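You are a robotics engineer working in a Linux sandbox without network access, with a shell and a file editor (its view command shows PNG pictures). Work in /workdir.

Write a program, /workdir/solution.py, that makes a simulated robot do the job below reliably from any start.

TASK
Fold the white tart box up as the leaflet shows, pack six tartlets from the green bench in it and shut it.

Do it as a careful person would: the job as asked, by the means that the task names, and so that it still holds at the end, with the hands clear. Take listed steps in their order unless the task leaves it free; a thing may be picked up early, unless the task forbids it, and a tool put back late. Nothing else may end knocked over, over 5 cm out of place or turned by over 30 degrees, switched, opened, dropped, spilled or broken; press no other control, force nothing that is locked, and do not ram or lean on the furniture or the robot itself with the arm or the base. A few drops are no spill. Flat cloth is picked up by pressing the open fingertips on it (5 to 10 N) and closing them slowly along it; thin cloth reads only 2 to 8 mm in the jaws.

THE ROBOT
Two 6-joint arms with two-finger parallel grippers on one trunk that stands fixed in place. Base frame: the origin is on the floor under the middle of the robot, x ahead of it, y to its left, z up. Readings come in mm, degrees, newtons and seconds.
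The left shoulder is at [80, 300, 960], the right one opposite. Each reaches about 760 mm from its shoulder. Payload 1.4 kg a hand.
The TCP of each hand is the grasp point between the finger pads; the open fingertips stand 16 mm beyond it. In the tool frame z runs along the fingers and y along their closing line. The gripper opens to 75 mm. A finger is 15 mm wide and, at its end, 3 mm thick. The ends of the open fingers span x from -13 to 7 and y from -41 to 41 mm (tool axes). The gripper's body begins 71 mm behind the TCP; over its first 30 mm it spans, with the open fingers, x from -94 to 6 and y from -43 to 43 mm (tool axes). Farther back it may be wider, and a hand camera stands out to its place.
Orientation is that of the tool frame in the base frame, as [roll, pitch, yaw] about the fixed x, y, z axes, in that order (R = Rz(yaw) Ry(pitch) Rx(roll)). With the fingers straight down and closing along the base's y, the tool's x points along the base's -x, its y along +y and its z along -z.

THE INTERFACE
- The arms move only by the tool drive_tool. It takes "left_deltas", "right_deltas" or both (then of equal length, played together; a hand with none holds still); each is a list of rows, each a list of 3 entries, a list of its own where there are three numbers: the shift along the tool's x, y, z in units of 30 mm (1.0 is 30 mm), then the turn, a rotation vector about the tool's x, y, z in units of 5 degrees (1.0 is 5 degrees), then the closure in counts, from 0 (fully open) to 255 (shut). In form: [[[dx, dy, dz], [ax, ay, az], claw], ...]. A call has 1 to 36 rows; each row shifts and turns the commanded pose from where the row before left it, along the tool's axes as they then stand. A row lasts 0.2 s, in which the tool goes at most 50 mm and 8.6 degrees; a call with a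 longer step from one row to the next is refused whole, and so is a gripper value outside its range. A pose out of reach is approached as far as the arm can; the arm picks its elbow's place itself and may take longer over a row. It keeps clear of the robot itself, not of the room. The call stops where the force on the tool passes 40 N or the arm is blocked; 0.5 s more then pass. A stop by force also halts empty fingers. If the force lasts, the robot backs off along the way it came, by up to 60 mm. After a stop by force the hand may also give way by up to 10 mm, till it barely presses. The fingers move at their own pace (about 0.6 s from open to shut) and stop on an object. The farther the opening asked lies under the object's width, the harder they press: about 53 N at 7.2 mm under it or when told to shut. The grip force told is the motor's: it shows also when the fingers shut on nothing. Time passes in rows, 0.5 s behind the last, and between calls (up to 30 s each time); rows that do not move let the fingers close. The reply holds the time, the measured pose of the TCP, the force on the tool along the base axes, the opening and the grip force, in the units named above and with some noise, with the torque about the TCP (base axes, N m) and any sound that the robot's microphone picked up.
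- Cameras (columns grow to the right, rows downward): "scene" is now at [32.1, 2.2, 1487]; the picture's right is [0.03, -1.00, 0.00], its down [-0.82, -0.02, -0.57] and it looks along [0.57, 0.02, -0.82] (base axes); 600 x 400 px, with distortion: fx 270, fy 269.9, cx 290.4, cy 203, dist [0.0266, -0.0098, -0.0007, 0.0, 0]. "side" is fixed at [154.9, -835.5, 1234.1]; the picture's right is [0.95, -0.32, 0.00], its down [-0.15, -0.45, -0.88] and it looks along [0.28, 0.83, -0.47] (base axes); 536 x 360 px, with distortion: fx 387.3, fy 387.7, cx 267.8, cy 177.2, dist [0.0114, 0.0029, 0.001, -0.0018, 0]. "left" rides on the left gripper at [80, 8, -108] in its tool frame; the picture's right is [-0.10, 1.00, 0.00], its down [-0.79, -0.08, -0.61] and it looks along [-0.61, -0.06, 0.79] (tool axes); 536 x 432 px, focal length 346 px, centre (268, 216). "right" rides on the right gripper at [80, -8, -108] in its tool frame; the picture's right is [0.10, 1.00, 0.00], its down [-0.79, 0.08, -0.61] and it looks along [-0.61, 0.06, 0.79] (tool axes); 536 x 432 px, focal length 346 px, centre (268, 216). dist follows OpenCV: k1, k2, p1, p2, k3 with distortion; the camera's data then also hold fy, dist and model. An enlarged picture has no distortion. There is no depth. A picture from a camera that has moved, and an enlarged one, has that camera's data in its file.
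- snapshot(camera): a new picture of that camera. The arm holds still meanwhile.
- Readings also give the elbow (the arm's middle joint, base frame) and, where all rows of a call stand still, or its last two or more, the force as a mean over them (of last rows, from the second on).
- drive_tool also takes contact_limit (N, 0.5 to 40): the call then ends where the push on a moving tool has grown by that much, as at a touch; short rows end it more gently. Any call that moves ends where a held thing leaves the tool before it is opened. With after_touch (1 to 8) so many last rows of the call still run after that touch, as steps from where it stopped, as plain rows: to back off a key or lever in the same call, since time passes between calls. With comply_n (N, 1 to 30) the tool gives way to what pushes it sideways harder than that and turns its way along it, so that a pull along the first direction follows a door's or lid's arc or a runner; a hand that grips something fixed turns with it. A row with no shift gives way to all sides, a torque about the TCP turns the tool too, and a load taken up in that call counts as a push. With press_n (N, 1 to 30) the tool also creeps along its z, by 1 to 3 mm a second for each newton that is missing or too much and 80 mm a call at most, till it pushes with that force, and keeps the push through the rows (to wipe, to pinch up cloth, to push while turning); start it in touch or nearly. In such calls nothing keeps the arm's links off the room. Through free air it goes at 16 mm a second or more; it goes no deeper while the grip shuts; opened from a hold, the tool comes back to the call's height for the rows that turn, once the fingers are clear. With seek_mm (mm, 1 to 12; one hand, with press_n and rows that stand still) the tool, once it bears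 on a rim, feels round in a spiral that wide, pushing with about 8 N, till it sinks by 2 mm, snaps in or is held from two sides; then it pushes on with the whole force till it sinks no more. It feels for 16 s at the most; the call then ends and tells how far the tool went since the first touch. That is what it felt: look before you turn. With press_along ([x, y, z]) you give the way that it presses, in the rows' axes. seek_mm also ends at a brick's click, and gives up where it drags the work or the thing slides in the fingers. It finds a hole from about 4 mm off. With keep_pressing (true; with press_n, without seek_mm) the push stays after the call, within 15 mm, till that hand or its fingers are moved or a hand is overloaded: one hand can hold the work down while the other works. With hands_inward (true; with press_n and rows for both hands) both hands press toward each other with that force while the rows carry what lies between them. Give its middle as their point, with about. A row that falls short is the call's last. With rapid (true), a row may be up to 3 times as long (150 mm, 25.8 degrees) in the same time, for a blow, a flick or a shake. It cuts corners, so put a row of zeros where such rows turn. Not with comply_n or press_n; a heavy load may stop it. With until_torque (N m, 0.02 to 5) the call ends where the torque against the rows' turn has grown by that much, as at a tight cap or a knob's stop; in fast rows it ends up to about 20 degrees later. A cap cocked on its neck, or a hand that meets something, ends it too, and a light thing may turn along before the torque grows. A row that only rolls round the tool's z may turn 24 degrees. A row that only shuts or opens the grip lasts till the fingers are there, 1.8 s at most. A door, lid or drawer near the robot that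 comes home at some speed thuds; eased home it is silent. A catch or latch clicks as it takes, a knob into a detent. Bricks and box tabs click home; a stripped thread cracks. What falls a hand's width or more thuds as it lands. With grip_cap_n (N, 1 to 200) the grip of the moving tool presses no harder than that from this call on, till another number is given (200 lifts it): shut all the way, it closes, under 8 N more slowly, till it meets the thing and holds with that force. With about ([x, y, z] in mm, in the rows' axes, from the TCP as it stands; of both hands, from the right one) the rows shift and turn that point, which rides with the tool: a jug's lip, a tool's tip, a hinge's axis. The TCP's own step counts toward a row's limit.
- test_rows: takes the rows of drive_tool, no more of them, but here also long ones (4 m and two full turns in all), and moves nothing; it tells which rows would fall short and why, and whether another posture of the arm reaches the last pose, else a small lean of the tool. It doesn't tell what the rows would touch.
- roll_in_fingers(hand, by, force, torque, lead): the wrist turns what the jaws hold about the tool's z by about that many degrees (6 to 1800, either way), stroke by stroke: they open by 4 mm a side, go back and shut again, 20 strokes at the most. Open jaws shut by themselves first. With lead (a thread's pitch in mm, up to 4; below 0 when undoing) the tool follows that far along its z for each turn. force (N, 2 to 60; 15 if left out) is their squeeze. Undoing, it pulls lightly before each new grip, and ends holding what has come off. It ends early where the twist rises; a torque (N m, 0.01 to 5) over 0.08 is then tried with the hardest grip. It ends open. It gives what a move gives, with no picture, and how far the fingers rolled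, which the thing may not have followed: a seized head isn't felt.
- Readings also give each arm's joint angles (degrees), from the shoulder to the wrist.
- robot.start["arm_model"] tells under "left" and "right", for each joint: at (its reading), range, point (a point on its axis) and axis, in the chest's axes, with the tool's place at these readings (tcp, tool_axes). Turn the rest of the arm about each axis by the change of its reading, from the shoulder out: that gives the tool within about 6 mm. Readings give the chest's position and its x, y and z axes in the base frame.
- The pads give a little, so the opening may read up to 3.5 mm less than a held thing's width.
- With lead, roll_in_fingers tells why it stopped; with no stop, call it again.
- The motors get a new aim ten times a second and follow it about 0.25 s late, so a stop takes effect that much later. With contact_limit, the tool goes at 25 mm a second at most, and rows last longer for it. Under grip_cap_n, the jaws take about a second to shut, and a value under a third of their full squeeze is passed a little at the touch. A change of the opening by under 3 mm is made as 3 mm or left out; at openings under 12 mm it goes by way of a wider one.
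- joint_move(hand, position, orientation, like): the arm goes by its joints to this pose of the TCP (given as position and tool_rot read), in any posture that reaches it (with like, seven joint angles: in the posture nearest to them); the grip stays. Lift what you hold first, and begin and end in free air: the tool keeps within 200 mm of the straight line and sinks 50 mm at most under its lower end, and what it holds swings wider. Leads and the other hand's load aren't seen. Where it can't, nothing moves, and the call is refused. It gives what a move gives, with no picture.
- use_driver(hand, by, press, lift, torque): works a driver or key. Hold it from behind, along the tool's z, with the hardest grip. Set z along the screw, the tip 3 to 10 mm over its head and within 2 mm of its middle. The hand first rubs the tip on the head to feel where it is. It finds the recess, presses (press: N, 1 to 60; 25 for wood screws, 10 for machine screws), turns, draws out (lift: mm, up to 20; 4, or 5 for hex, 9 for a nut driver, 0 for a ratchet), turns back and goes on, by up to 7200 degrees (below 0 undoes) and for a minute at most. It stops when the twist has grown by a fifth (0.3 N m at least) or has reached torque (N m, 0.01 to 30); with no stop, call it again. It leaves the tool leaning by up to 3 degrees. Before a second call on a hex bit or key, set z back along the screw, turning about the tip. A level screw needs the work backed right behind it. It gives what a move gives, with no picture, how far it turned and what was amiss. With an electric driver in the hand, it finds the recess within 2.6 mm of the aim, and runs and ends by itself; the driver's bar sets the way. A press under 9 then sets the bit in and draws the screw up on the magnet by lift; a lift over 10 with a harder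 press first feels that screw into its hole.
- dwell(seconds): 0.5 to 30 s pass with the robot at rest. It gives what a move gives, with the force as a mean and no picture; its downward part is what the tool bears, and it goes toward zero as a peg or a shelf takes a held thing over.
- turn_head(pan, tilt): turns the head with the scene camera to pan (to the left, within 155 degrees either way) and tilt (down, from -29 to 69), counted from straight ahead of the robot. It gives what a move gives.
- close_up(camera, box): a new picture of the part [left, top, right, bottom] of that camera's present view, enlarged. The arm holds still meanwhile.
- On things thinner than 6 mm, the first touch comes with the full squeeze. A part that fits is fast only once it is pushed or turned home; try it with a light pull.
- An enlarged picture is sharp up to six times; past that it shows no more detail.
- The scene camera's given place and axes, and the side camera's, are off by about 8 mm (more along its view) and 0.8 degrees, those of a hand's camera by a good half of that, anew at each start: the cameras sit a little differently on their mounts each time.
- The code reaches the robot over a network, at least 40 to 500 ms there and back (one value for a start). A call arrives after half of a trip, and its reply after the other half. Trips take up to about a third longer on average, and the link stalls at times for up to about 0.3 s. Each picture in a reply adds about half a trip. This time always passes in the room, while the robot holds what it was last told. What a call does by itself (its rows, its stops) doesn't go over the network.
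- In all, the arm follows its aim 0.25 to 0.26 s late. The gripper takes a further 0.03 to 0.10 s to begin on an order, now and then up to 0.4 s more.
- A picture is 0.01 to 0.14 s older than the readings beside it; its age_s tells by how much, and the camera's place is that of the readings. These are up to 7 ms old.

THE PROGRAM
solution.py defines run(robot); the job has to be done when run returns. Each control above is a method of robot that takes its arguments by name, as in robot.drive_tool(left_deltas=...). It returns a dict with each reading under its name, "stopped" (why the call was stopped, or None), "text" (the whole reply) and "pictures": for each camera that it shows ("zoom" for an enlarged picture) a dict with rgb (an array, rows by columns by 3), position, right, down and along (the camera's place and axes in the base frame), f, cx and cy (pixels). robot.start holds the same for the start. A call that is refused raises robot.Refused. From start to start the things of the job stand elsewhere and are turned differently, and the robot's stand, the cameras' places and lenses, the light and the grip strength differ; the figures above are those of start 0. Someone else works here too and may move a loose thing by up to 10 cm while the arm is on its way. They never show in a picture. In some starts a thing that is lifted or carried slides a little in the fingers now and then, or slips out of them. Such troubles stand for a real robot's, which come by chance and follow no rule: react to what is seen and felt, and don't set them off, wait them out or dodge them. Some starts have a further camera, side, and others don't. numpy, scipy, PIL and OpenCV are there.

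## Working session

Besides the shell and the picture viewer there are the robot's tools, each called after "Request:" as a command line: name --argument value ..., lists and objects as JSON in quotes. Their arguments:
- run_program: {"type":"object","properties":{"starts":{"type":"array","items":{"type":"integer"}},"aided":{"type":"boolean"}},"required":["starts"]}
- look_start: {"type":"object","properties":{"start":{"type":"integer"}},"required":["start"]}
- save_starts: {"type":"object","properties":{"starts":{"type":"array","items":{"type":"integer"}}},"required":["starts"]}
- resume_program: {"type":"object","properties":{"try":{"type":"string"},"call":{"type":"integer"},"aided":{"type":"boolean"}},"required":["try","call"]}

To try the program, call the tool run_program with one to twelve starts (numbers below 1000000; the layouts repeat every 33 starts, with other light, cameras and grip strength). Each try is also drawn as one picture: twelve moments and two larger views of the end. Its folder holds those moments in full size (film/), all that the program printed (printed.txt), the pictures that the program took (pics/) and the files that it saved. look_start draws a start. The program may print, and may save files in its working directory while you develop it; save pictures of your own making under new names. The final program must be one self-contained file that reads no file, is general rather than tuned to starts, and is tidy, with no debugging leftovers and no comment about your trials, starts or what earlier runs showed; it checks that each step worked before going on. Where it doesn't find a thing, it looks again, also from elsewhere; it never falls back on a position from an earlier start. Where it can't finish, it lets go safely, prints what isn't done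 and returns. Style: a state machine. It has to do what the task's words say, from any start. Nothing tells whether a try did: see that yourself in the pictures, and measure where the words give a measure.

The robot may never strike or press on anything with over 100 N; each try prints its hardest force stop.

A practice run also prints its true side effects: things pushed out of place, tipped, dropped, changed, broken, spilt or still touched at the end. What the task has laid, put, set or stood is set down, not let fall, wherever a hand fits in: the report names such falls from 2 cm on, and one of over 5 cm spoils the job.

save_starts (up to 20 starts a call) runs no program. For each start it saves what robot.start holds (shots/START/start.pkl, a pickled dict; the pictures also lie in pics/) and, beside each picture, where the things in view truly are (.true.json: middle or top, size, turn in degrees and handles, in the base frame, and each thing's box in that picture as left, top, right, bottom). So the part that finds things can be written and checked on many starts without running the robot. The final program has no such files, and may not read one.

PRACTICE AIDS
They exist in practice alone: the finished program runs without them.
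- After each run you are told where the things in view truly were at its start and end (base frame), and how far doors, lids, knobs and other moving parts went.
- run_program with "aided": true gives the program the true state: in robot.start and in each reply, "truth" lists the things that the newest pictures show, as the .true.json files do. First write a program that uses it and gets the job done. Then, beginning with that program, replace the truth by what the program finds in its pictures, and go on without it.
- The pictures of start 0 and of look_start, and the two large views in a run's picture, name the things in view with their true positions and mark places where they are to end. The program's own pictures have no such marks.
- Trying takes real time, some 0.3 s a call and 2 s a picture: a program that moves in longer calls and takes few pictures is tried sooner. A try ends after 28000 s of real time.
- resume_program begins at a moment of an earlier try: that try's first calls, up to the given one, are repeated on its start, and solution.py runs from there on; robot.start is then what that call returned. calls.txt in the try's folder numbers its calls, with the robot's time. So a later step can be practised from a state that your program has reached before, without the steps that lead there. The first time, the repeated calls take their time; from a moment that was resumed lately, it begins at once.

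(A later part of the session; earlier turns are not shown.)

```bash
cd /workdir; cat src/d_rig.py
```

```text
# ------------------------------------------------------------------ moving the arms

OPEN = 75.
STIFFNESS = np.radians([80, 80, 80, 10, 10, 10])
FRICTION = {'left': [.35, .3, .45, 1.25, 1.15, .85], 'right': [.46, .3, .45, 1.35, .98, 1.02]}
LOAD_FRICTION = np.array([0, 3.4, 2.4, 0, 0, 0]) / 1000
SAG = np.array([0, -.09, -.3, .03, -.05, 0])
COMMAND_RANGE = (LOWER + [.4, .4, -5, .4, .4, .4], UPPER - .4)
# The robot's deck reaches this far (x, y, z); right of NEIGHBOURS (y, z) other things stand on the bench.
DECK = np.array([162., 430., 895.])
NEIGHBOURS = (-610., 870.)
WRIST_BALLS = [(68, 76, 35), (76, 27, 37), (0, 0, 54)]
FOREARM_BALLS = [(70, -45, 32), (85, 0, 28), (120, -45, 40), (170, -50, 60)]
FINGER_BALLS = 10
CELL = 4.
PLAN_X, PLAN_Y = np.arange(120, 900, CELL), np.arange(-800, 560, CELL)
FENCE_LEAN = .5


class Setback(Exception):
    """A step did not go as planned."""


def hand_hull(width):
    """Corner points of the hand behind its fingertips; the last eight are the camera's."""
    finger = [(6, 26, -55), (6, 26, -71), (-97, 26, -71), (-97, 8, -58), (-56, 12, -40), (-56, 0, -40)]
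    points = [(x, side * (width / 2 + y), z) for side in (1, -1) for x, y, z in finger]
    points += [(x, y, z) for x in (-94, 6) for y in (-43, 43) for z in (-71, -101)]
    points += [(-44 + 31 * cos(a), 31 * sin(a), z) for a in range(0, 360, 45) for z in (-135, -200)]
    points += [(80 + x, y, -108 + z) for x in (-18, 18) for y in (-24, 24) for z in (-18, 18)]
    return np.array(points, float)


def hand_balls(width):
    """Balls (x, y, z, radius) that cover the hand, those of the fingers first."""
    finger = [(-2, 2, 8, 9), (-6, 3, -10, 13), (-14, 3, -30, 19), (-30, 3, -48, 22), (-59, 0, -73, 33)]
    body = [(-25, 0, -86, 38), (-67, 0, -88, 43), (-42, 0, -130, 31), (-42, 0, -169, 28), (35, 0, -122, 14), (85, 0, -114, 24)]
    return np.array([(x, side * (width / 2 + y), z, r) for side in (1, -1) for x, y, z, r in finger] + body, float)


def joint_room(q):
    return min((q - LOWER).min(), (UPPER - q).min())


def gap_between(a, b):
    return (cdist(a[:, :3], b[:, :3]) - a[:, 3, None] - b[:, 3]).min()


def best(candidates, score, what):
    """The candidate with the highest score; a score of None rules one out."""
    scored = [(value, i) for i, candidate in enumerate(candidates) if (value := score(candidate)) is not None]
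    if not scored:
        raise Setback(f'no pose of the hand will do for {what}')
    return candidates[max(scored)[1]]


def fingertips(point, x, z=(0, 0, -1)):
    """The tool's pose with the middle of its fingertips at this point."""
    return pose(point, frame(z, x)) @ shift(z=-TIP)


def row(A, B, width):
    step = invert(A) @ B
    return [(step[:3, 3] / 30).tolist(), (rotvec(step[:3, :3]) / 5).tolist(), float(np.clip(255 * (1 - width / OPEN), 0, 255))]


class Arm:
    """One arm: where its tool truly is, and the commands that make up for its soft, rubbing joints."""

    def __init__(self, hand, reading):
        self.hand = hand
        self.offsets = np.zeros(6)
        self.mount = np.eye(4)
        self.fence = np.full(len(PLAN_Y), PLAN_X[-1])
        self.way_down, self.adrift = None, True
        self.width = reading[hand + '_grip_width']
        self.read(reading)
        self.anchor(read_pose(reading, hand))

    def read(self, reading):
        self.joints = inverse(self.hand, read_pose(reading, self.hand))
        self.opening = reading[self.hand + '_grip_width']

    def anchor(self, command):
        """Starts afresh from a commanded pose that is known."""
        self.command = command
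        self.goal = self.joints.copy()
        self.way = np.clip((inverse(self.hand, command) - self.joints - SAG) / self.band(self.joints), -1, 1)
        self.push, self.trim = np.zeros(3), np.zeros((2, 6))

    def place(self, q):
        return self.mount @ forward(self.hand, q + self.offsets)

    def solve(self, T):
        return inverse(self.hand, invert(self.mount) @ T) - self.offsets

    @property
    def pose(self):
        return self.place(self.joints)

    @property
    def aim(self):
        return self.place(self.goal)

    def band(self, q):
        """How far each joint trails its command."""
        T, points, axes = linkage(self.hand, q)
        lever = apply(T, [-30, 0, -110]) - points
        return FRICTION[self.hand] + LOAD_FRICTION * np.abs(lever[:, 1] * axes[:, 0] - lever[:, 0] * axes[:, 1])

    def lead(self, T, push):
        """The command under which the tool moves on to T and pushes with this force at its fingertips."""
        q = self.solve(T)
        self.way = np.clip(self.way + (q - self.goal) / .15, -1, 1)
        self.goal, self.push = q, push
        ahead = (self.band(q) + np.where(self.way > 0, *self.trim)) * self.way
        return forward(self.hand, np.clip(q + SAG + ahead + self.give(q) @ push, *COMMAND_RANGE))

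    def give(self, q):
        """How far each joint gives per newton on the fingertips."""
        tool, points, axes = linkage(self.hand, q)
        return np.cross(axes, apply(tool, [0, 0, TIP]) - points) / 1000 / STIFFNESS[:, None]

    def lag(self):
        """The further push that would bring the tool to its aim."""
        return np.linalg.lstsq(self.give(self.goal), self.goal - self.joints, rcond=None)[0]

    def cover(self, q, width):
        """Balls that cover the arm at these joint angles, as the motors reckon it."""
        T, (_, shoulder, elbow, wrist, centre, _), axes = linkage(self.hand, q)
        hand = hand_balls(width)
        hand[:, :3] = apply(T, hand[:, :3])
        links = [[*(wrist + a * unit(end - wrist) + b * cross(unit(end - wrist), axes[3])), radius]
                 for end, balls in ((centre, WRIST_BALLS), (elbow, FOREARM_BALLS)) for a, b, radius in balls]
        return np.vstack([hand, links, np.c_[np.linspace(elbow, shoulder, 4), np.full(4, 50.)]])

    def balls(self, T, width):
        """Balls that cover the arm where it truly is."""
        balls = self.cover(self.solve(T) + self.offsets, width)
        return np.c_[apply(self.mount, balls[:, :3]), balls[:, 3]]

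    def sweep(self, path, width):
        path = [item if isinstance(item, tuple) else (item, width) for item in path]
        return np.vstack([self.cover(self.solve(T), opening) for T, opening in path])

    def room(self, T, width, rival=None, things=None):
        """A rough margin (degrees, or some mm) of a pose to the joints' limits, the robot, the room, the other arm and things."""
        q = self.solve(T)
        room = joint_room(q)
        if room < 0:
            return room
        corners, (tool, (_, shoulder, elbow, *_), _) = hand_hull(width), linkage(self.hand, q)
        (x, y, z), read = apply(T, corners).T, apply(tool, corners)
        robot = min((np.abs(read) - DECK).max(1).min(), np.hypot(x, y).min() - 90,
                    cdist(read, [shoulder, (shoulder + elbow) / 2, elbow]).min() - 65)
        fence = np.interp(y, PLAN_Y, self.fence) + FENCE_LEAN * (z - BENCH) - x
        aside = np.maximum(y - NEIGHBOURS[0], z - NEIGHBOURS[1])
        room = min(room, robot / 2 + 3, (z.min() - BENCH - CARD) / 2 + 2, fence.min() / 4, aside.min() / 4)
        if rival is not None and room >= 0:
            room = min(room, gap_between(self.cover(q, width), rival) / 3)
        if things is not None and len(things) and room >= 0:
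            room = min(room, gap_between(self.balls(T, width), things) / 3)
        return room

    def leeway(self, path, width, rival=None, things=None):
        """The least room along a path of poses, or of (pose, opening) pairs."""
        least = np.inf
        for item in path:
            least = min(least, self.room(*(item if isinstance(item, tuple) else (item, width)), rival, things))
            if least < 0:
                break
        return least


class Rig:
    """The robot's two arms."""

    def __init__(self, robot):
        self.robot = robot
        self.reading = robot.start
        self.clicks = 0
        self.left, self.right = Arm('left', robot.start), Arm('right', robot.start)

    def partner(self, arm):
        return self.left if arm is self.right else self.right

    def other(self, arm):
        """Balls that cover the other arm."""
        other = self.partner(arm)
        return other.cover(other.goal, other.width)

    def take(self, reading):
        self.reading = reading
        self.clicks += sum(line.count('click') for line in reading['text'].splitlines() if line.startswith('heard'))
        self.left.read(reading)
        self.right.read(reading)

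    def send(self, arm, commands, yielding=False, **options):
        """Drives through (commanded pose, opening) pairs. A grip that gives is no reason to stop if it is the other hand's, or with yielding."""
        other = self.partner(arm)
        while commands:
            steps = [(arm.command, 0)]
            for T, width in commands:
                start = steps[-1][0]
                distance, angle = apart(start, T)
                count = int(max(distance / 48, angle / 8.3)) + 1
                steps += [(blend(start, T, (i + 1) / count), width) for i in range(count)]
            rows = [row(A, B, width) for (A, _), (B, width) in zip(steps, steps[1:37])]
            self.take(self.robot.drive_tool(**{arm.hand + '_deltas': rows}, **options))
            arm.command, commands, stopped = steps[len(rows)][0], steps[len(rows) + 1:], self.reading['stopped']
            if stopped and 'held thing left' in stopped and (yielding or other.hand in stopped):
                holding = [(other.command, other.width)]
                for each in arm, other:
                    each.command, each.adrift = read_pose(self.reading, each.hand), True
                self.send(other, holding, yielding=True)
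                commands = steps[int(re.search(r'\d+', stopped)[0]):]
            elif stopped or 'out of reach' in self.reading['text']:
                for each in self.left, self.right:
                    each.anchor(read_pose(self.reading, each.hand))
                    each.adrift = True
                raise Setback(stopped or 'a row fell short')

    def passable(self, arm, points):
        """Whether the robot, by its own test, would go through these (pose, opening, push) points."""
        twin = copy(arm)
        commands = [(twin.lead(T, push), width) for T, width, push in points]
        steps = [(arm.command, 0)] + commands[::-(len(commands) // 36 + 1)][::-1]
        rows = [row(A, B, width) for (A, _), (B, width) in zip(steps, steps[1:])]
        return 'fall short' not in self.robot.test_rows(**{arm.hand + '_deltas': rows})['text']

    def bearable(self, arm, points):
        """The share of their push that points can have before the command would lie in the robot itself."""
        return next((share for share in (1, .9, .8, .7, .6, .5)
                     if self.passable(arm, [(T, width, 1.1 * share * push) for T, width, push in points])), .4)

    def move(self, arm, path, width=None, push=None, step=25, twist=6, rest=1, **options):
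        """Takes the tool along true poses; an item of the path may also be (pose, opening) or (pose, opening, push)."""
        if width is not None:
            arm.width = width
        last = (arm.aim, arm.width, arm.push)
        points = []
        for item in path if isinstance(path, list) else [path]:
            T, opening, force = (*item, None)[:3] if isinstance(item, tuple) else (item, None, None)
            opening = last[1] if opening is None else opening
            force = np.array(force if force is not None else last[2] if push is None else push, float)
            distance, angle = apart(last[0], T)
            count = int(max(distance / step, angle / twist, np.linalg.norm(force - last[2]) / 3) - 1e-6) + 1
            points += [(blend(last[0], T, t), last[1] + t * (opening - last[1]), last[2] + t * (force - last[2]))
                       for t in np.arange(1, count + 1) / count]
            last = (T, opening, force)
        if min(joint_room(arm.solve(T)) for T, _, _ in points) < .5:
            raise Setback('a pose is out of reach')
        share = self.bearable(arm, points) if np.linalg.norm(last[2]) > 5 else 1
        log(*['  share', arm.hand, share] * (share < 1))
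        commands = [(arm.lead(T, share * force), opening) for T, opening, force in points]
        arm.width = last[1]
        self.send(arm, commands + commands[-1:] * rest, **options)

    def track(self, arm, path, most, **options):
        """Follows a path under a load, item by item, pushing as hard as the lag shows to be needed, up to most."""
        for item in path:
            push = arm.push + .8 * arm.lag()
            self.move(arm, [item], push=push * min(1, most / max(np.linalg.norm(push), 1e-6)), **options)

    def jump(self, arm, T):
        """Goes by the joints to a pose in free air, which also makes the commanded pose known again."""
        q = arm.solve(T)
        command = forward(arm.hand, q)
        self.take(self.robot.joint_move(
            hand=arm.hand, position=command[:3, 3].tolist(), like=np.insert(q, 2, 0).tolist(),
            orientation=Rotation.from_matrix(command[:3, :3]).as_euler('xyz', degrees=True).tolist()))
        arm.anchor(command)
        arm.adrift = False

    def settle(self, arm, tries=2):
        """Works off what is left of the joints' lag in free air, and trims their lead for the moves that follow."""
        for _ in range(tries):
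            error, band = arm.goal - arm.joints, arm.band(arm.goal)
            self.note(arm, error, band)
            if np.abs(error / [1, 1, 1, 2, 2, 3]).max() < .12:
                return
            lacking = np.where(np.abs(arm.way) > .9, error * np.sign(arm.way), 0)
            arm.trim += np.where([arm.way > 0, arm.way < 0], lacking, np.minimum(lacking, 0))
            arm.trim = np.clip(arm.trim, -.8 * band, .8 * band)
            arm.way = np.where((lacking <= 0) & (np.abs(error) > .08), np.sign(error), arm.way)
            T = arm.lead(arm.aim, arm.push)
            self.send(arm, [(blend(arm.command, T, .5), arm.width), (T, arm.width), (T, arm.width)])

    def route(self, arm, corners):
        """Poses on the way through these, going evenly by the joints."""
        poses = []
        for A, B in zip(corners, corners[1:]):
            distance, angle = apart(A, B)
            count = int(max(distance / 32, angle / 6.5)) + 1
            poses += [arm.place(q) for q in np.linspace(arm.solve(A), arm.solve(B), count + 1)[1:]]
        return poses

    def detours(self, arm, start, goal):
        """Corners of ways from start to goal: straight, over the top, then ever more roundabout."""
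        for here, there in (0, 0), (40, 0), (0, 40), (40, 40), (90, 40), (40, 90), (90, 90), (150, 150):
            yield [shift(z=here) @ start] * (here > 0) + [shift(z=there) @ goal] * (there > 0) + [goal]
        dice = np.random.default_rng(0)
        for spread in np.linspace(.3, 1.5, 300):
            first, last = (shift(*dice.normal(0, 25 * spread, 2), dice.uniform(0, 90)) @ T @ shift(z=-dice.uniform(0, 50))
                           for T in (start, goal))
            middle = (arm.solve(start) + arm.solve(goal)) / 2 + dice.normal([0, -12, 0, 0, 0, 0], spread * np.array([20, 12, 15, 25, 25, 25]))
            yield [first, arm.place(np.clip(middle, LOWER + 5, UPPER - 5)), last, goal]

    def clear_ways(self, arm, T, width, rival, things):
        """Ways to T that keep clear of things and of rival (balls), or near their ends at least as clear as these are."""
        ends = [(E, arm.room(E, width, rival), gap_between(arm.balls(E, width), things)) for E in (arm.aim, T)]

        def clear(P):
            slack = [(room + apart(P, E)[0] / 20 - 1, gap + apart(P, E)[0] / 8 - 4) for E, room, gap in ends]
            room, gap = np.min(slack + [(4, 10)], axis=0)
            return (joint_room(arm.solve(P)) > .6 and arm.room(P, width, rival) >= room
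                    and gap_between(arm.balls(P, width), things) >= gap)

        for corners in self.detours(arm, arm.aim, T):
            if all(map(clear, corners)) and all(map(clear, poses := self.route(arm, [arm.aim] + corners))):
                yield poses

    def travel(self, arm, T, width, things):
        """Goes through free air to T. Where the arms are too close for the usual margins, the robot's own test decides."""
        arm.trim[:] = 0
        for rival, shrunk in (self.other(arm), 0), (None, 4):
            for poses in islice(self.clear_ways(arm, T, max(width, arm.width), rival, things - [0, 0, 0, shrunk]), 12):
                if self.passable(arm, [(P, width, np.zeros(3)) for P in poses]):
                    return self.move(arm, poses, width=width, push=(0, 0, 0), step=45, twist=8, rest=0, grip_cap_n=200)
                log('  impassable', arm.hand, shrunk)
        raise Setback('there is no clear way for the hand')
```

```bash
cd /workdir; cat src/e_sight.py
```

```text
# ------------------------------------------------------------------ finding things

FILLING_HEIGHT = 15.
TARTLET = np.array([(r * cos(a), r * sin(a), z) for r, z in ((19.2, 0), (23.7, 16)) for a in range(0, 360, 6)])
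HEAD_VIEWS = [(-5, 58), (6, 54), (-16, 61)]
FLAT = np.r_[60, 60, 60, 8, 8, 8, np.full(len(NAMES) - 1, .01)]
# How far, in mm and degrees, the robot may be from its drawings: the scene camera, and an arm's joints, foot and camera.
SCENE_SPREAD = np.array([6, 6, 9, .6, .6, .6])
ARM_SPREAD = np.array([1, 1, 1, 2.5, 2.5, 2.5, 5, 5, 5, .5, .5, .5, 4, 4, 4, .5, .5, .5])
TRUNK_SAG = np.array([0, 0, 0, 0, -.8, 0])
FINGER_OUTLINE = np.array([(-26.5, 0, -10), (-6, 0, TIP), (5.7, 0, TIP), (5.7, 2.7, TIP), (6.7, 6.5, -10)])


def small_move(step):
    return nudged(np.eye(4), step)


def mounting(hand, step):
    return nudged(shift(*arm_base(hand)), step + TRUNK_SAG) @ shift(*-arm_base(hand))


def in_hand_view(uv):
    """Which pixels of a hand's camera the shut fingers leave free."""
    u, v = uv[..., 0], uv[..., 1]
    return (u > 0) & (u < 536) & (v > 0) & (v < 335) & (np.abs(u - 268) > np.minimum((v - 148) * .74, 130))


def fingertips_in(view, width):
    """The middle of the open fingertips in the camera's frame, or None. The view's camera is given in the tool's frame."""
    marks = []
    for side in 1, -1:
        outline = (FINGER_OUTLINE + [0, width / 2, 0]) * [1, side, 1]
        for a, b, count in zip(outline, outline[1:], (7, 4, 2, 9)):
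            marks += [(a + (i + .5) / count * (b - a), side * unit(b - a)) for i in range(count)]
    points, along = map(np.array, zip(*marks))
    way = (view.project(points + along) - view.project(points))[:, ::-1] * [-1, 1]
    way /= np.linalg.norm(way, axis=1)[:, None]
    across, steps = np.arange(-15, 15, .6), np.arange(-2.5, 2.6, .25)
    moves = np.stack(np.meshgrid(across, across, np.arange(-12, 13, 2.)), -1).reshape(-1, 3) @ view.camera[:3, :3].T
    fall = np.maximum(-(sample(view.slope, view.project(points + moves[:, None])) * way).sum(2), 0)
    move = moves[(fall / (fall + .04)).mean(1).argmax()]
    for _ in range(3):
        uv = view.project(points + move)
        contrast = view.contrast(dict(uv=uv, way=way, darkening=np.ones(len(uv))), steps)
        peak = np.maximum(contrast - .8 * contrast.max(1)[:, None], 0)
        miss = peak @ steps / (peak.sum(1) + 1e-6)
        trust = np.clip(contrast.max(1) - .3, 0, .3) / (1 + miss ** 2)
        slopes = ((view.project(points + move + np.eye(3)[:, None]) - uv) * way).sum(2).T
        move = move + np.linalg.lstsq(slopes * trust[:, None], miss * trust, rcond=None)[0]
    return apply(invert(view.camera), move + [0, 0, TIP]) if contrast.max(1).mean() > .47 else None


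def green_level(greenness, seen):
    """The greenness that parts the bench from all else."""
    return np.percentile(greenness[seen], 93) - .11


def blank_in(view):
    """The flat blank, roughly, from its outline against the bench."""
    greenness, _, light, seen = view.plan(PLAN_X, PLAN_Y, BENCH)
    green = greenness > green_level(greenness, seen)
    white = ~green & (light > np.median(light[green & seen]) - .1)
    image = np.pad(np.where(white, 1, -1) * seen, 60).astype(np.float32)
    found = []
    for yaw in range(0, 360, 3):
        inside = np.zeros((181, 181), np.uint8)
        for outline in OUTLINES.values():
            cv2.fillPoly(inside, [np.round((outline @ turn(UP, yaw).T)[:, 1::-1] / CELL + 90).astype(np.int32)], 1)
        band = cv2.dilate(inside, np.ones((9, 9))) - inside
        template = (inside / inside.sum() - band / band.sum()).astype(np.float32)
        _, score, _, (j, i) = cv2.minMaxLoc(cv2.matchTemplate(image, template, cv2.TM_CCORR))
        found.append((score, PLAN_X[0] + (i + 30) * CELL, PLAN_Y[0] + (j + 30) * CELL, yaw))
    return Box(lying(*max(found)[1:]))


def tartlet_fit(view, foot, sink=.01):
    """Draws a tartlet onto the outline of its crust. Gives the middle of its foot, whose height may be off by sink."""
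    crust, start = view.colour[..., 0] - view.colour[..., 2], foot
    ways, spread = np.array([heading(a)[:2] for a in range(0, 360, 10)]), np.array([20, 20, sink])
    for reach in np.array([8, 5, 3, 2]) * view.f / np.linalg.norm(foot - view.camera[:3, 3]):
        points = foot + TARTLET[(view.project(foot + TARTLET) @ ways.T).argmax(0)]
        uv, steps = view.project(points), np.arange(-reach - 2, reach + 2.1, .5)
        spots = uv[:, None] + ways[:, None] * steps[:, None]
        profile = sample(crust, spots)
        fall = np.maximum(profile[:, :-6] - profile[:, 6:], 0) * (profile[:, 6:] < np.percentile(profile, 25) + .35)
        fall *= sample(view.open, spots)[:, 3:-3] * (fall > .6 * fall.max(1)[:, None])
        miss = fall @ steps[3:-3] / (fall.sum(1) + 1e-6)
        slopes = ((view.project(points + np.eye(3)[:, None]) - uv) * ways).sum(2).T
        step = np.zeros(3)
        for softness in reach, reach / 2, reach / 3:
            weights = np.clip(fall.max(1) - .1, 0, .3) / (1 + ((miss - slopes @ step) / softness) ** 2)
            step = np.linalg.solve(slopes.T * weights @ slopes + np.diag(spread ** -2.), slopes.T * weights @ miss + (start - foot) / spread ** 2)
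        foot = foot + step
    return foot


def fruit_in(redness, seen):
    return (seen & (redness > np.percentile(redness[seen], 20) + .57)).astype(np.float32)


def tartlets_in(view, xs, ys, ground=BENCH):
    """The middles (x, y) of the tartlets over a grid, found by their red fruit."""
    cell = xs[1] - xs[0]
    _, redness, _, seen = view.plan(xs, ys, ground + FILLING_HEIGHT)
    red = fruit_in(redness, seen)
    i, j = np.indices((2 * round(34 / cell) + 1,) * 2) - round(34 / cell)
    inner, outer = np.hypot(i, j) * cell < 19, (np.hypot(i, j) * cell > 28) & (np.hypot(i, j) * cell < 34)
    score = cv2.filter2D(red, -1, inner / inner.sum() - outer / outer.sum(), borderType=cv2.BORDER_CONSTANT)
    spots = []
    while score.max() > .25:
        i, j = np.unravel_index(score.argmax(), score.shape)
        spots.append(tartlet_fit(view, np.array([xs[i], ys[j], ground]))[:2])
        cv2.circle(score, (int(j), int(i)), round(34 / cell), 0, -1)
    return spots


def tartlet_balls(spots, ground=BENCH):
    ring = [(0, 0, 9, 11)] + [(14.5 * cos(a), 14.5 * sin(a), 9, 11) for a in range(0, 360, 45)]
    return np.array([np.add([*spot, ground, 0], ball) for spot in spots for ball in ring]).reshape(-1, 4)


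class Sight(Rig):
    """Keeps track of the box (self.box), the tartlets and the bench."""

    def __init__(self, robot):
        super().__init__(robot)
        self.eyes = {hand: invert(read_pose(robot.start, hand)) @ camera_pose(robot.start['pictures'][hand]) for hand in SIGN}
        self.tips_seen = {hand: fingertips_in(View(robot.start['pictures'][hand], self.eyes[hand]), robot.start[hand + '_grip_width'])
                          for hand in SIGN}
        self.eye_errors = dict.fromkeys(('scene', *SIGN), np.eye(4))
        self.box = self.before = self.head = None
        self.unsure, self.tartlets, self.awkward = (), [], []
        self.head_turns = self.mishaps = 0

    def things(self):
        card = np.vstack([box.points() for box in (self.box, self.before) if box] + [[0, 0, BENCH]])
        return np.vstack([np.c_[card, np.full(len(card), 2.)], tartlet_balls(self.tartlets)])

    def reach(self, arm, T, width):
        self.travel(arm, T, width, self.things())
        if arm.adrift:
            with suppress(self.robot.Refused):
                self.jump(arm, T)

    def park(self, arm):
        """Takes a hand out of the scene camera's way."""
        T = pose([245, 485 * SIGN[arm.hand], 955], frame(-UP, [-1, -.5 * SIGN[arm.hand], 0]))
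        if apart(arm.aim, T)[0] > 30:
            self.reach(arm, T, arm.width)

    def enlarge(self, points, margin):
        """A close-up by the scene camera of these points and what is round them."""
        uv = self.head.project(np.vstack([points + [x, y, 0] for x in (-margin, margin) for y in (-margin, margin)]))
        box = np.r_[np.maximum(uv.min(0), 0), np.minimum(uv.max(0), self.head.size)]
        picture = self.robot.close_up(camera='scene', box=box.tolist())['pictures']['zoom']
        view = View(picture, camera_pose(picture) @ self.eye_errors['scene'])
        for arm in self.left, self.right:
            view.hide(arm.balls(arm.pose, arm.opening))
        return view

    def overview(self):
        return self.enlarge(np.array([[x, y, BENCH] for x in (240, 780) for y in (-650, 400)]), 20)

    def flat_fit(self, view, box, reach, turns):
        """The flat blank as a camera sees it, how doubtful that is, and how well it agrees."""
        _, box = max((view.shifted(box.moved(box.place @ spin(UP, yaw)), reach) for yaw in turns), key=lambda found: found[0])
        box, doubt = view.fit(box, box, FLAT, (12, 8, 6, 4, 3, 2, 2))
        agreed, shown = view.agreement(box)
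        return box, doubt[:6, :6], agreed / (shown + 10)

    def aim_head(self):
        """Turns the head to the next of its views of the bench."""
        pan, tilt = HEAD_VIEWS[self.head_turns % len(HEAD_VIEWS)]
        self.head_turns += 1
        self.take(self.robot.turn_head(pan=pan, tilt=tilt))
        picture = self.robot.snapshot(camera='scene')['pictures']['scene']
        self.head = Lens(picture, camera_pose(picture))

    def find_blank(self):
        rough = blank_in(self.overview())
        view = self.enlarge(rough.points(), 35)
        box, doubt, agreement = self.flat_fit(view, rough, 24, (-3, 0, 3))
        log('blank', rough.place[:2, 3], bearing(rough.place[:, 0]), offset(rough.place, box.place), agreement * 100)
        if agreement < .3:
            raise Setback('the flat box is not to be seen')
        self.box = Box(levelled(box.place))
        self.sightings = [('scene', view.camera @ invert(self.eye_errors['scene']), view.camera, box.place, doubt)]
        self.adjust()
        self.chart_bench()

    def adjust(self):
        """Finds the blank's place and the errors of the cameras and the arms that best explain all that they have seen."""
        start, spread = self.box.place, np.r_[100, 100, 30, SCENE_SPREAD, ARM_SPREAD, ARM_SPREAD]

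        def unpack(x):
            return nudged(start, np.r_[x[:2], 0, 0, 0, x[2]]), small_move(x[3:9]), {'left': x[9:27], 'right': x[27:]}

        def misses(x):
            place, scene, arms = unpack(x)
            rows = []
            for (name, read, assumed, seen, _), scale in zip(self.sightings, scales):
                camera = read @ scene if name == 'scene' else (
                    mounting(name, arms[name][6:12]) @ forward(name, read + arms[name][:6]) @ self.eyes[name] @ small_move(arms[name][12:]))
                miss = scale @ offset(seen, assumed @ invert(camera) @ place)
                rows.append(miss / (1 + miss @ miss / 40) ** .4)
            for hand, tips in self.tips_seen.items():
                if tips is not None:
                    rows.append((apply(invert(self.eyes[hand] @ small_move(arms[hand][12:])), [0, 0, TIP]) - tips) / (.6, .6, 1.3))
            return np.concatenate(rows + [x / spread])

        play = np.diag([.8, .8, .8, .15, .15, .15]) ** 2
        scales = [np.linalg.inv(np.linalg.cholesky(doubt + play / (25 if name == 'scene' else 1))) for name, *_, doubt in self.sightings]
        result = least_squares(misses, np.zeros(len(spread)), x_scale=spread, ftol=1e-4)
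        place, self.eye_errors['scene'], arms = unpack(result.x)
        self.box = Box(place)
        for arm in self.left, self.right:
            errors = arms[arm.hand]
            arm.offsets, arm.mount, self.eye_errors[arm.hand] = errors[:6], mounting(arm.hand, errors[6:12]), small_move(errors[12:])
        self.result = result

    def chart_bench(self):
        """Maps the green bench: its free top, its near edge, and the fence that the leaflet and the wall make behind it."""
        view = self.overview()
        greenness, _, _, seen = view.plan(PLAN_X, PLAN_Y, BENCH)
        green = cv2.medianBlur((seen & (greenness > green_level(greenness, seen))).astype(np.uint8), 3)
        top = green.copy()
        for outline in OUTLINES.values():
            cells = np.round((apply(self.box.place, outline)[:, 1::-1] - [PLAN_Y[0], PLAN_X[0]]) / CELL).astype(np.int32)
            cv2.polylines(cv2.fillPoly(top, [cells], 1), [cells], True, 1, 3)
        spots = tartlets_in(view, np.arange(180, 800, 2.), np.arange(-400, 500, 2.))
        for x, y in spots:
            cv2.circle(top, [round((y - PLAN_Y[0]) / CELL), round((x - PLAN_X[0]) / CELL)], round(42 / CELL), 1, -1)
        _, parts = cv2.connectedComponents(cv2.morphologyEx(top, cv2.MORPH_CLOSE, np.ones((3, 3))))
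        top = parts == parts[tuple(np.round((self.box.place[:2, 3] - [PLAN_X[0], PLAN_Y[0]]) / CELL).astype(int))]
        columns = top.sum(0) * CELL > 150
        self.edge = np.median(PLAN_X[top.argmax(0)][columns]) + 8
        self.bench = top & (PLAN_X > self.edge)[:, None]
        backs = np.where(columns & (PLAN_Y > -600), PLAN_X[len(PLAN_X) - 1 - top[::-1].argmax(0)], PLAN_X[-1])
        self.left.fence = self.right.fence = minimum_filter1d(median_filter(backs, 15), 9)
        self.find_tartlets()

    def on_bench(self, spot, margin):
        i, j = np.round((spot - [PLAN_X[0], PLAN_Y[0]]) / CELL).astype(int)
        cells = round(margin / CELL)
        return min(i, j) >= cells and self.bench[i - cells:i + cells + 1, j - cells:j + cells + 1].all()

    def find_tartlets(self):
        xs, ys = np.arange(self.edge - 20, 800, 1.5), np.arange(-350, PLAN_Y[self.bench.any(0)].max(), 1.5)
        view = self.enlarge(np.array([[x, y, BENCH] for x in xs[[0, -1]] for y in ys[[0, -1]]]), 10)
        self.tartlets = [spot for spot in tartlets_in(view, xs, ys, BENCH + 1) if self.on_bench(spot, 0)]

    def hand_view(self, arm):
        """A picture by a hand's camera, and the joints' readings that go with it."""
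        picture = self.robot.snapshot(camera=arm.hand)['pictures'][arm.hand]
        q = inverse(arm.hand, camera_pose(picture) @ invert(self.eyes[arm.hand]))
        return View(picture, arm.place(q) @ self.eyes[arm.hand] @ self.eye_errors[arm.hand]), q

    def viewpoints(self, arm, count):
        """Poses, as unlike each other as may be, from which a hand's camera sees much of the flat blank."""
        dice, eye, other = np.random.default_rng(self.head_turns), self.eyes[arm.hand], self.other(arm)
        lens, rim = Lens(self.robot.start['pictures'][arm.hand], eye), apply(self.box.place, RIM_POINT[RIM_JOINED < 0][::4])
        found = []
        for _ in range(6000):
            R = from_rotvec([*dice.normal(0, 30, 2), 0]) @ frame(-UP, heading(dice.uniform(0, 360)))
            target = apply(self.box.place, [dice.uniform(-60, 60), dice.uniform(-120, 220), 0])
            T = pose(target - R @ (eye[:3, 3] + dice.uniform(240, 420) * unit([-.45, 0, .89])), R)
            if T[2, 3] > BENCH + 70 and (R @ eye[:3, 2])[2] < -.6 and in_hand_view(lens.project(apply(invert(T), rim))).mean() > .5:
                if arm.room(T, 0, other) > 8 and arm.solve(T)[1] > -25 and arm.solve(T)[2] < 145:
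                    found.append(arm.solve(T))
        chosen = found[:1]
        while len(chosen) < min(count, len(found)):
            chosen.append(found[cdist(found, chosen, w=[2, 2, 1, 1, 1, .4], metric='euclidean').min(1).argmax()])
        return [arm.place(q) for q in sorted(chosen, key=lambda q: q[5])]

    def calibrate(self):
        """Lets each hand look at the blank from many sides, to learn where the hand truly is."""
        for arm in self.right, self.left:
            good = 0
            for T in self.viewpoints(arm, 11):
                try:
                    self.reach(arm, T, 0)
                except Setback:
                    continue
                self.take(self.robot.dwell(seconds=.6))
                view, q = self.hand_view(arm)
                view.open *= in_hand_view(np.stack(np.meshgrid(*map(np.arange, view.size)), -1))
                box, doubt, agreement = self.flat_fit(view, self.box, 20 if good > 2 else 56, (-2, 0, 2) if good > 2 else range(-6, 7, 2))
                if agreement > .3:
                    good += 1
                    self.sightings.append((arm.hand, q, view.camera, box.place, doubt))
                    if good < 5:
                        self.adjust()
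            self.park(arm)
            if good < 6:
                raise Setback(f'the {arm.hand} camera did not see the box often enough')
        self.adjust()
        box, _, agreement = self.flat_fit(self.enlarge(self.box.points(), 35), self.box, 24, (0,))
        if agreement < .3 or apart(self.box.place, box.place)[0] > 4:
            raise Setback('the box was moved while the hands looked at it')
        self.chart_bench()

    def expect(self, box, *unsure):
        """Notes what the box should be like after the coming move, and which of its angles are then to be measured."""
        self.before, self.box, self.unsure = self.before or self.box, box, tuple(dict.fromkeys(self.unsure + unsure))

    def match(self, view, guess, reach, turns, spans, lifted=False):
        """Fits the box to a view, starting this far round a guess; spans tells between which angles its creases are sought."""
        spread = np.r_[15, 15, (10, 5, 5) if lifted else (.7, .15, .15), 4, [12 if name in spans else 2 for name in NAMES[1:]]]
        _, box = max((view.shifted(guess.moved(guess.place @ spin(UP, yaw)), reach) for yaw in turns), key=lambda found: found[0])
        for ranges in (8, 6, 4), (5, 4, 3, 2, 2):
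            for name, (least, most) in spans.items():
                angles = np.arange(max(least, -12), most, 2.5)
                trials = [box.bent({name: angle}) for angle in angles]
                if name == 'lid' and 'back wall' in spans:
                    slope = sum(max(trials, key=lambda trial: view.agreement(trial)[0]).angles[part] for part in LID[:2])
                    trials += [box.bent({'lid': angle, 'back wall': slope - angle}) for angle in angles if abs(slope - angle - 48) < 50]
                box = max(trials, key=lambda trial: view.agreement(trial)[0] - abs(trial.angles[name] - guess.angles[name]) / 60)
            settled = guess.bent({name: box.angles[name] for name in spans})
            box, _ = view.fit(box, settled.moved(guess.place if lifted else levelled(box.place)), spread, ranges)
        return (*view.agreement(box), box if lifted else box.moved(levelled(box.place)))

    def look(self, lifted=False):
        """Finds the box and its angles anew: first as it should be, then otherwise folded, then farther off."""
        def search(guesses, reach, turns, spans):
            view = self.enlarge(np.vstack([box.points() for box in guesses]), max(reach, 28) + 10)
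            agreed, shown, box = max((self.match(view, guess, reach, turns, spans, lifted) for guess in guesses), key=lambda found: found[0])
            self.report(view, box, agreed, shown, lifted)
            return agreed / (shown + 10), box

        def between(names, below, above):
            return {name: (min(box.angles[name] for box in states) - below, max(box.angles[name] for box in states) + above) for name in names}

        states = [box for box in (self.box, self.before) if box]
        usual, wide = between(self.unsure, 15, 22), between(LID if self.clicks > 1 else FRONT, 45, 45)
        found = [search(states, 28, (-4, 0, 4), usual)]
        if found[0][0] < .28:
            agreement, box = search(states, 4, (0,), {**usual, **wide})
            found.append((agreement - .02, box))
        for reach, turns in (132, range(-40, 41, 4)), (280, range(-70, 71, 5)):
            if max(agreement for agreement, _ in found) < .24:
                place = search(states, reach, turns, usual)[1].place
                found.append(search([state.moved(place) for state in states], 28, (-4, 0, 4), {**usual, **wide}))
        agreement, box = max(found, key=lambda item: item[0])
        if agreement < .19:
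            raise Setback('the box cannot be made out')
        self.box, self.before, self.unsure = box, None, ()

    def confirm(self):
        """Makes sure, with a hand about to touch it, that the box still is where it was seen."""
        view = self.enlarge(self.box.points(), 38)
        near, far = (self.match(view, self.box, reach, (0,), {}) for reach in (4, 28))
        agreed, shown, box = far if far[0] > 1.15 * near[0] else near
        self.report(view, box, agreed, shown, 'confirm')
        distance, angle = apart(self.box.place, box.place)
        if shown > 40 and (agreed < .15 * shown or distance > 7 or angle > 4):
            raise Setback('the box is not where it was')
```

```bash
cd /workdir; cat src/f_hands.py src/i_shut.py src/j_job.py src/z_run.py
```

```text
# ------------------------------------------------------------------ taking hold of the card


def along_panel(angle, depth, along=0., lean=0., flip=1):
    """In a crease's frame: the fingers lie along a panel that stands at this angle, their tips at depth from the crease."""
    return spin([0, -1, 0], angle) @ pose([depth, along, 0], turn(UP, lean) @ frame([-1, 0, 0], [0, flip, 0])) @ shift(z=-TIP)


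def astride(tilt, inner, width, along, lean, flip):
    """In a crease's frame: one fingertip stands on the card at x = inner, and the hand is tipped inward about it."""
    return shift(inner, along, CARD / 2) @ spin([0, -1, 0], tilt) @ shift(width / 2) @ along_panel(90, 0, 0, lean, flip)


def jaws_at_edge(crease, span, slope, skew, overlap, choice):
    """Pose and opening of jaws at this slope that reach over the edge of a panel which still lies askew between them."""
    gap = overlap * np.tan(np.radians(skew))
    across = shift(z=gap / 2 - span * sin(skew))
    return crease @ spin([0, -1, 0], slope) @ across @ along_panel(0, span * cos(skew) - overlap, *choice), gap


def leading_tip(inward, height, tilt, width, along, lean, flip):
    """In a crease's frame: the inner fingertip is at this place, and the fingers point inward by tilt."""
    return shift(-inward, along, height) @ spin([0, -1, 0], 90 - tilt) @ shift(z=-width / 2) @ along_panel(0, 0, 0, lean, flip)


class Hands(Sight):
    """Pressing on the box, pinching it and carrying it."""

    def standing(self, *spared):
        """Balls on the tartlets and on the card that stands off the bench, but for these panels."""
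        card = self.box.points(spared)
        card = card[card[:, 2] > BENCH + 12]
        return np.vstack([np.c_[card, np.zeros(len(card))], tartlet_balls(self.tartlets)])

    def approach(self, arm, far, near, width, confirm=True):
        """Brings a hand by way of far to near, just short of the box."""
        self.reach(arm, far, width)
        if confirm:
            self.confirm()
        self.move(arm, near)
        self.settle(arm)

    def withdraw(self, arm, step):
        """Shifts the hand by as much of this step as the arm allows."""
        for part in 1, .8, .6, .4, .2:
            T = shift(*np.multiply(step, part)) @ arm.aim
            if joint_room(arm.solve(T)) > 1 and arm.room(T, arm.width) > min(arm.room(arm.aim, arm.width), 1) - .4:
                return self.move(arm, T, push=(0, 0, 0), rest=0)

    def let_go(self, arm, width, step):
        self.move(arm, arm.aim, width=width, push=(0, 0, 0), rest=3, grip_cap_n=200, yielding=True)
        arm.way_down = None
        self.withdraw(arm, step)

    def check_pinch(self, arm, what, thinnest=1, thickest=8):
        self.show(arm, 'pinch')
        if not thinnest < arm.opening < thickest:
            raise Setback(f'the jaws did not close on the {what}')

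    def plan_press(self, arm, spots, rival):
        """A pose of the shut hand with its fingertips on one of these spots, as upright as may be."""
        things = self.standing()

        def place(choice):
            spot, tilt, swing, roll = choice
            way = heading(bearing(spot - arm_base(arm.hand)) + swing) * sin(tilt) - UP * cos(tilt)
            return fingertips(spot, heading(roll), way)

        def score(choice):
            T = place(choice)
            room = min(arm.leeway([T, shift(z=45) @ T], 0, rival, things), (apply(T, hand_hull(0))[:, 2].min() - BENCH - 18) / 2)
            return min(room, 10) - .12 * choice[1] if room > 3 else None

        return place(best([(spot, tilt, swing, roll) for spot in spots for tilt in (0, 15, 25, 35, 45)
                           for swing in (range(-90, 91, 30) if tilt else (0,)) for roll in range(0, 360, 30)], score, 'holding the box'))

    def press(self, arm, T, force, confirm=True):
        """Sets the shut fingertips down at T and pushes down."""
        self.approach(arm, shift(z=40) @ T, shift(z=9) @ T, 0, confirm)
        T = shift(z=-3) @ T
        self.move(arm, [T, (T, None, -force * UP)], step=5, rest=0)
        self.show(arm, 'press')

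    def release(self, arm):
        self.move(arm, arm.aim, push=(0, 0, 0), rest=0)
        self.withdraw(arm, 45 * UP)

    def plan_grip(self, arms, walls, places):
        """An arm, and a pose in which it pinches one of these walls and can hold the box at places: (place, rival's balls)."""
        things = self.standing(*(name for name in PANELS if name not in hanging_on('back wall')))

        def place(choice):
            _, wall, *grip = choice
            return self.box.crease(wall) @ shift(-3 * (wall == 'front wall')) @ along_panel(self.box.angles[wall], 30, *grip)

        def score(choice):
            arm, T = choice[0], place(choice)
            room = arm.leeway([T, shift(z=50) @ T], 24, self.other(arm), things)
            for P, rival in places:
                room = min(room, arm.room(P @ invert(self.box.place) @ T, 3, rival)) if room > 3 else room
            return min(room, 12) - .03 * abs(choice[3]) - .01 * abs(choice[2]) if room > 3 else None

        choice = best([(arm, wall, along, lean, flip) for arm in arms for wall in walls for along in (-35, -18, 0, 18, 35)
                       for lean in (-50, -40, -30, -20, 20, 30, 40, 50) for flip in (1, -1)], score, 'holding the box')
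        return choice[0], place(choice)

    def grip(self, arm, T):
        """Comes down on an upright wall and pinches it."""
        self.approach(arm, shift(z=50) @ T, shift(z=35) @ T, 24)
        self.move(arm, T, step=7)
        self.move(arm, T, width=0, rest=4)
        self.check_pinch(arm, 'wall', 1, 13)

    def carry(self, arm, target, lift=3):
        """Takes the box that the arm holds to target, just over the bench."""
        start, grip = self.box.place, invert(self.box.place) @ arm.aim
        self.expect(self.box.moved(target))
        self.move(arm, [shift(z=lift) @ blend(start, target, t) @ grip for t in np.linspace(0, 1, 10)] + [target @ grip], step=15, twist=4)
        arm.way_down = levelled(target) @ grip

    def will_do(self, place, plan):
        """Whether the box has room at place, and plan finds poses for the hands there."""
        box, self.box = self.box, self.box.moved(place)
        try:
            x, y, _ = self.box.points().T
            return x.min() > DECK[0] + 6 and (np.interp(y, PLAN_Y, self.left.fence) - x).min() > 5 and plan() is not None
        except Setback:
            return False
        finally:
            self.box = box

    def ready(self, plan, places, walls, tolerance=22, lift=3):
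        """Whether the box lies about at one of these places, so that plan works. If not, it is carried by one of these walls
        to a place that will do. Places where the step has gone wrong twice come last."""
        def awkward(place):
            return sum(alike(place, other, 9) for other in self.awkward) // 2

        here = self.box.place
        nearby = [here] * any(alike(here, place, tolerance) for place in places)
        for place in sorted(nearby + [place for place in places if not alike(here, place, 9)], key=awkward):
            if not self.will_do(place, plan):
                continue
            if place is here:
                return True
            try:
                arm, T = self.plan_grip((self.left, self.right), walls, [(blend(here, place, t), None) for t in (.5, 1)])
            except Setback:
                continue
            log('bring', place[:2, 3], bearing(place[:, 0]))
            self.grip(arm, T)
            self.carry(arm, place, lift)
            self.let_go(arm, 24, 50 * UP)
            return False
        raise Setback('there is no place for the box where the hands can work on it')

# ------------------------------------------------------------------ shutting

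SHUT = {'back wall': 89, 'lid': 91, 'flap': 88}
TILTED = {'back wall': 90, 'lid': 60}
AJAR = {'back wall': 50, 'lid': 38, 'flap': 66}
# Ways of a hand's inner fingertip: inward of a wall's crease, height, tilt, opening.
BACKING = [(-45, 70, 60, 0), (-20, 41, 60, 0), (-4, 39, 60, 0)]
TURN_UP = [(40, 72, 36, 29), (41, 68, 27, 29), (38, 64, 12, 36)]
PRESS_HOME = [(34, 62, 3, 44), (32, 58, 3, 44), (32, 51, 3, 44)]


def lid_slope(box):
    return 180 - box.angles['back wall'] - box.angles['lid']


def over_the_lid(last):
    """The way of the fingertip that comes up from behind the lid and turns it to this angle."""
    return [(-205, 130, 45, 56), (-150, 80, 45, 56), (-80, 90, 45, 56)] + [
        (45 * sin(a) - 4.4 * cos(a), 49.6 + 45 * cos(a) + 4.4 * sin(a), 45, 56) for a in last * np.array([0, .21, .43, .64, .83, 1, 1])]


def from_front(box, name, point):
    """How far inward of the front crease, and how high, a point is that is given along a panel from its crease."""
    x, _, z = apply(invert(box.crease('front wall')) @ box.crease(name) @ spin([0, -1, 0], box.angles[name]), point)
    return np.array([-x, z])


def on_flap(box, angle):
    """Where a fingertip holds the flap at this angle."""
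    return from_front(box.bent({'flap': angle}), 'flap', [27, 0, -CARD / 2])


def trailing(tip, width):
    """The point of a hand's way at which its outer fingertip is at tip."""
    return (*(tip + width * sin(45)), 45, width)


def lowering(box, tip):
    """The way on which the outer fingertip goes down with the lid, from tip to just over the front wall's top."""
    hinge = from_front(box, 'lid', [0, 0, 0])
    radius = np.linalg.norm(tip - hinge)
    return [trailing(np.array([hinge[0] - np.sqrt(radius ** 2 - (z - hinge[1]) ** 2), z]), 30) for z in np.linspace(tip[1], 53, 8)]


class Shutting(Packing):
    """The right hand pushes the lid over. The left one, astride the lid's end, steers the flap in behind the front wall."""

    def tips(self, wall, points, choice):
        return [(self.box.crease(wall) @ leading_tip(*point, *choice), point[3]) for point in points]

    def plan_tips(self, arm, wall, points, rival=None):
        """Where along a wall, with which lean and which way round a hand best goes through these points."""
        def score(choice):
            room = arm.leeway(self.tips(wall, points, choice), None, rival)
            return min(room, 10) - .1 * abs(choice[1]) - .05 * abs(choice[0]) if room > 3 else None

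        return best([(along, lean, flip) for along in (0, -30, 30) for lean in (0, -12, 12, -24, 24, -36, 36) for flip in (1, -1)],
                    score, 'shutting the lid')

    def plan_shut(self):
        """The right hand's way over the lid, the left one's way to back the front wall, and its choice for the flap."""
        way, tilted = over_the_lid(70 - max(self.box.angles['lid'], 0) / 5), self.box.bent(TILTED)
        pushing = self.tips('back wall', way, self.plan_tips(self.right, 'back wall', way))
        backing = self.tips('front wall', BACKING, self.plan_tips(self.left, 'front wall', BACKING, self.right.sweep(pushing, None)))
        points = [trailing(on_flap(tilted, angle), 37) for angle in (10, 45, 120)] + lowering(tilted, on_flap(tilted, 115))[::7] + TURN_UP + PRESS_HOME
        return pushing, backing, self.plan_tips(self.left, 'front wall', points, self.right.sweep(pushing[-1:], None))

    def push_lid_over(self, pushing, backing):
        """Leaves the lid about 30 degrees open under one right fingertip, with the other one behind the back wall."""
        left, right, onward = self.left, self.right, -self.box.crease('back wall')[:3, 0]
        self.approach(left, backing[0][0], backing[1][0], 0)
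        self.move(left, backing[2], step=6)
        self.reach(right, *pushing[0])
        self.expect(self.box.bent(AJAR), 'back wall', 'lid')
        self.move(right, pushing[1:3], step=15)
        self.move(right, pushing[3], step=15, push=2 * onward)
        self.move(left, left.aim, push=-2 * onward)
        self.track(right, pushing[4:], 7, step=8)
        self.move(right, right.aim, push=right.push - onward * (right.push @ onward - .5))
        self.move(left, backing[0], push=(0, 0, 0), rest=0)
        self.show(right, 'over')
        self.box, self.before = self.box.bent(TILTED), None

    def slope_lid(self):
        """Brings the lid to a slope at which the flap can swing in over the front wall."""
        for _ in range(4):
            self.expect(self.box, *LID)
            self.look()
            slope = lid_slope(self.box)
            if 20 < slope < 36:
                return
            self.move(self.right, shift(z=np.clip((30 - slope) / 1.5, -8, 8)) @ self.right.aim, step=3)
        raise Setback('the lid does not stand as it should')

    def tuck_flap(self, choice):
        """Folds the flap under, and lowers the lid till the flap is behind the front wall."""
        left, box = self.left, self.box
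        tips = [on_flap(box, angle) for angle in np.linspace(min(box.angles['flap'], 70) - 16, 112, 9)]
        (first, width), *arc = self.tips('front wall', [trailing(tip, 37) for tip in tips], choice)
        self.approach(left, first @ shift(z=-25), first, width, confirm=False)
        self.track(left, arc, 8, step=6, yielding=True)
        self.show(left, 'under')
        way = self.tips('front wall', lowering(box, tips[-1]), choice)
        self.move(left, way[:1], yielding=True)
        self.track(left, way[1:], 10, step=6, rest=0, yielding=True)
        for _ in range(4):
            if left.pose[2, 3] - left.aim[2, 3] > 2.5:
                self.track(left, way[-1:], 10, yielding=True)
        self.show(left, 'tuck')
        if left.pose[2, 3] - left.aim[2, 3] > 7:
            raise Setback('the flap did not go in behind the front wall')
        for item in self.tips('front wall', TURN_UP, choice):
            self.track(left, [item], 10, step=8, yielding=True)
            self.show(left, 'turned')

    def press_home(self, choice):
        """Presses the lid down till it is level with the walls, and lets its crease settle there."""
        left = self.left
        *way, (near, width), (home, _) = self.tips('front wall', PRESS_HOME, choice)
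        self.track(left, way + [(near, width)], 6, step=8, yielding=True)
        self.show(left, 'near')
        for depth in range(2, 26, 2):
            if left.pose[2, 3] < home[2, 3] + 1:
                break
            self.move(left, shift(z=-depth) @ near, yielding=True)
        self.show(left, 'pressed')
        self.take(self.robot.dwell(seconds=15))

    def press_lid(self):
        """Finishes a lid whose flap is in."""
        choice = self.plan_tips(self.left, 'front wall', PRESS_HOME)
        (T, width), = self.tips('front wall', PRESS_HOME[:1], choice)
        self.approach(self.left, shift(z=60) @ T, shift(z=25) @ T, width)
        self.expect(self.box.bent(SHUT), *LID)
        self.press_home(choice)
        self.release(self.left)

    def shut(self):
        if lid_slope(self.box) < 15:
            return self.press_lid()
        if not self.ready(self.plan_shut, self.packing_places(), SIDES, tolerance=70, lift=0):
            return
        pushing, backing, choice = self.plan_shut()
        log('shut', choice)
        self.push_lid_over(pushing, backing)
        try:
            self.slope_lid()
            self.mark('lid')
            self.tuck_flap(choice)
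            self.press_home(choice)
            self.move(self.right, self.right.aim @ shift(z=-50), push=(0, 0, 0), yielding=True)
            self.release(self.left)
        finally:
            self.box, self.before = self.box.bent(AJAR), None
            self.expect(self.box.bent(SHUT), *LID)

    def pack(self):
        """Packs where the box can also be shut."""
        def plan():
            return self.plan_packing(), self.plan_shut()

        if any(map(self.in_tray, self.tartlets)) and alike(self.box.place, self.packed_at, 30):
            self.pack_next()
        elif self.ready(plan, self.packing_places(), SIDES, lift=0):
            self.packed_at = self.box.place
            self.pack_next()

# ------------------------------------------------------------------ the job as a state machine

State = namedtuple('State', 'goal reached action tries')


class Job(Shutting):
    """In each state the robot looks, and acts till it sees the state's goal reached; then it goes on to the next state."""

    def __init__(self, robot):
        super().__init__(robot)
        self.state, self.tries, self.surveyed, self.informed = 0, 0, False, False
        self.packed_at = np.eye(4)

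    def states(self):
        def folding(name, least, action, tries):
            return State(f'folding the {name}', lambda: self.box.angles[name] >= least, partial(self.with_room, action), tries)

        def slack_wings():
            return [name for name in WINGS if self.box.angles[name] < 88]

        return [
            State('finding the box and the tartlets', lambda: self.surveyed, self.survey, 5),
            State('making room for the box', lambda: not any(map(self.in_the_way, self.tartlets)), self.make_room, 12),
            *[folding(name, 73, partial(self.raise_side, name), 12) for name in SIDES],
            *[folding(name, 68, partial(self.fold_front_ear, name), 10) for name in ('far front ear', 'near front ear')],
            folding('inner wall', 22, self.start_inner_wall, 12),
            State('locking the front wall', self.locked, partial(self.with_room, self.roll_front), 10),
            *[folding(name, 78, partial(self.fold_back_ear, name), 10) for name in ('far back ear', 'near back ear')],
            folding('back wall', 30, self.raise_back, 8),
            State('folding the wings', lambda: not slack_wings(), lambda: self.fold_wings(slack_wings()), 8),
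            State('folding the flap', lambda: self.box.angles['flap'] >= 52, self.fold_flap, 8),
            State('packing the six tartlets', lambda: sum(map(self.seated, self.tartlets)) == 6, self.pack, 30),
            State('shutting the box', lambda: lid_slope(self.box) < 2.5, self.shut, 8),
        ]

    def survey(self):
        self.aim_head()
        self.find_blank()
        self.calibrate()
        if len(self.tartlets) != 6:
            raise Setback('six tartlets are not to be seen')
        self.surveyed = True

    def observe(self):
        with suppress(Setback):
            self.park(self.right)
        self.park(self.left)
        self.park(self.right)
        if self.surveyed:
            self.look()
            self.find_tartlets()
            if self.locked():
                self.box = self.box.bent(LOCKED)
        self.informed = True

    def recover(self):
        """Sets down what the hands hold, lets go and backs off."""
        for arm in self.right, self.left:
            if arm.way_down is not None and arm.opening > 1:
                with suppress(Setback, self.robot.Refused):
                    self.move(arm, arm.way_down, push=(0, 0, 0), step=12, twist=4)
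            if arm.pose[2, 3] < BENCH + 150:
                with suppress(Setback, self.robot.Refused):
                    arm.goal = arm.joints.copy()
                    self.let_go(arm, np.clip(arm.opening + 12, 60, OPEN) * (arm.opening > 1), -75 * arm.aim[:3, 2])
            arm.way_down = None

    def work(self):
        states = self.states()
        while self.state < len(states):
            state = states[self.state]
            if self.informed and state.reached():
                self.state, self.tries, self.awkward = self.state + 1, 0, []
                self.mark(state.goal)
            elif self.tries == state.tries:
                print('Not done:', '; '.join(state.goal for state in states[self.state:]))
                return
            else:
                self.tries += 1
                try:
                    if not self.informed:
                        self.observe()
                    if not state.reached():
                        self.informed = False
                        state.action()
                        self.observe()
                        self.mishaps = 0
                except (Setback, self.robot.Refused) as trouble:
                    print(f'Setback in {state.goal}: {trouble}')
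                    self.trouble(trouble)
                    self.awkward += [self.box.place] if self.surveyed else []
                    self.mishaps += 1
                    self.recover()
        print('The box is folded, packed and shut.')

def run(robot):
    Job(robot).work()
```

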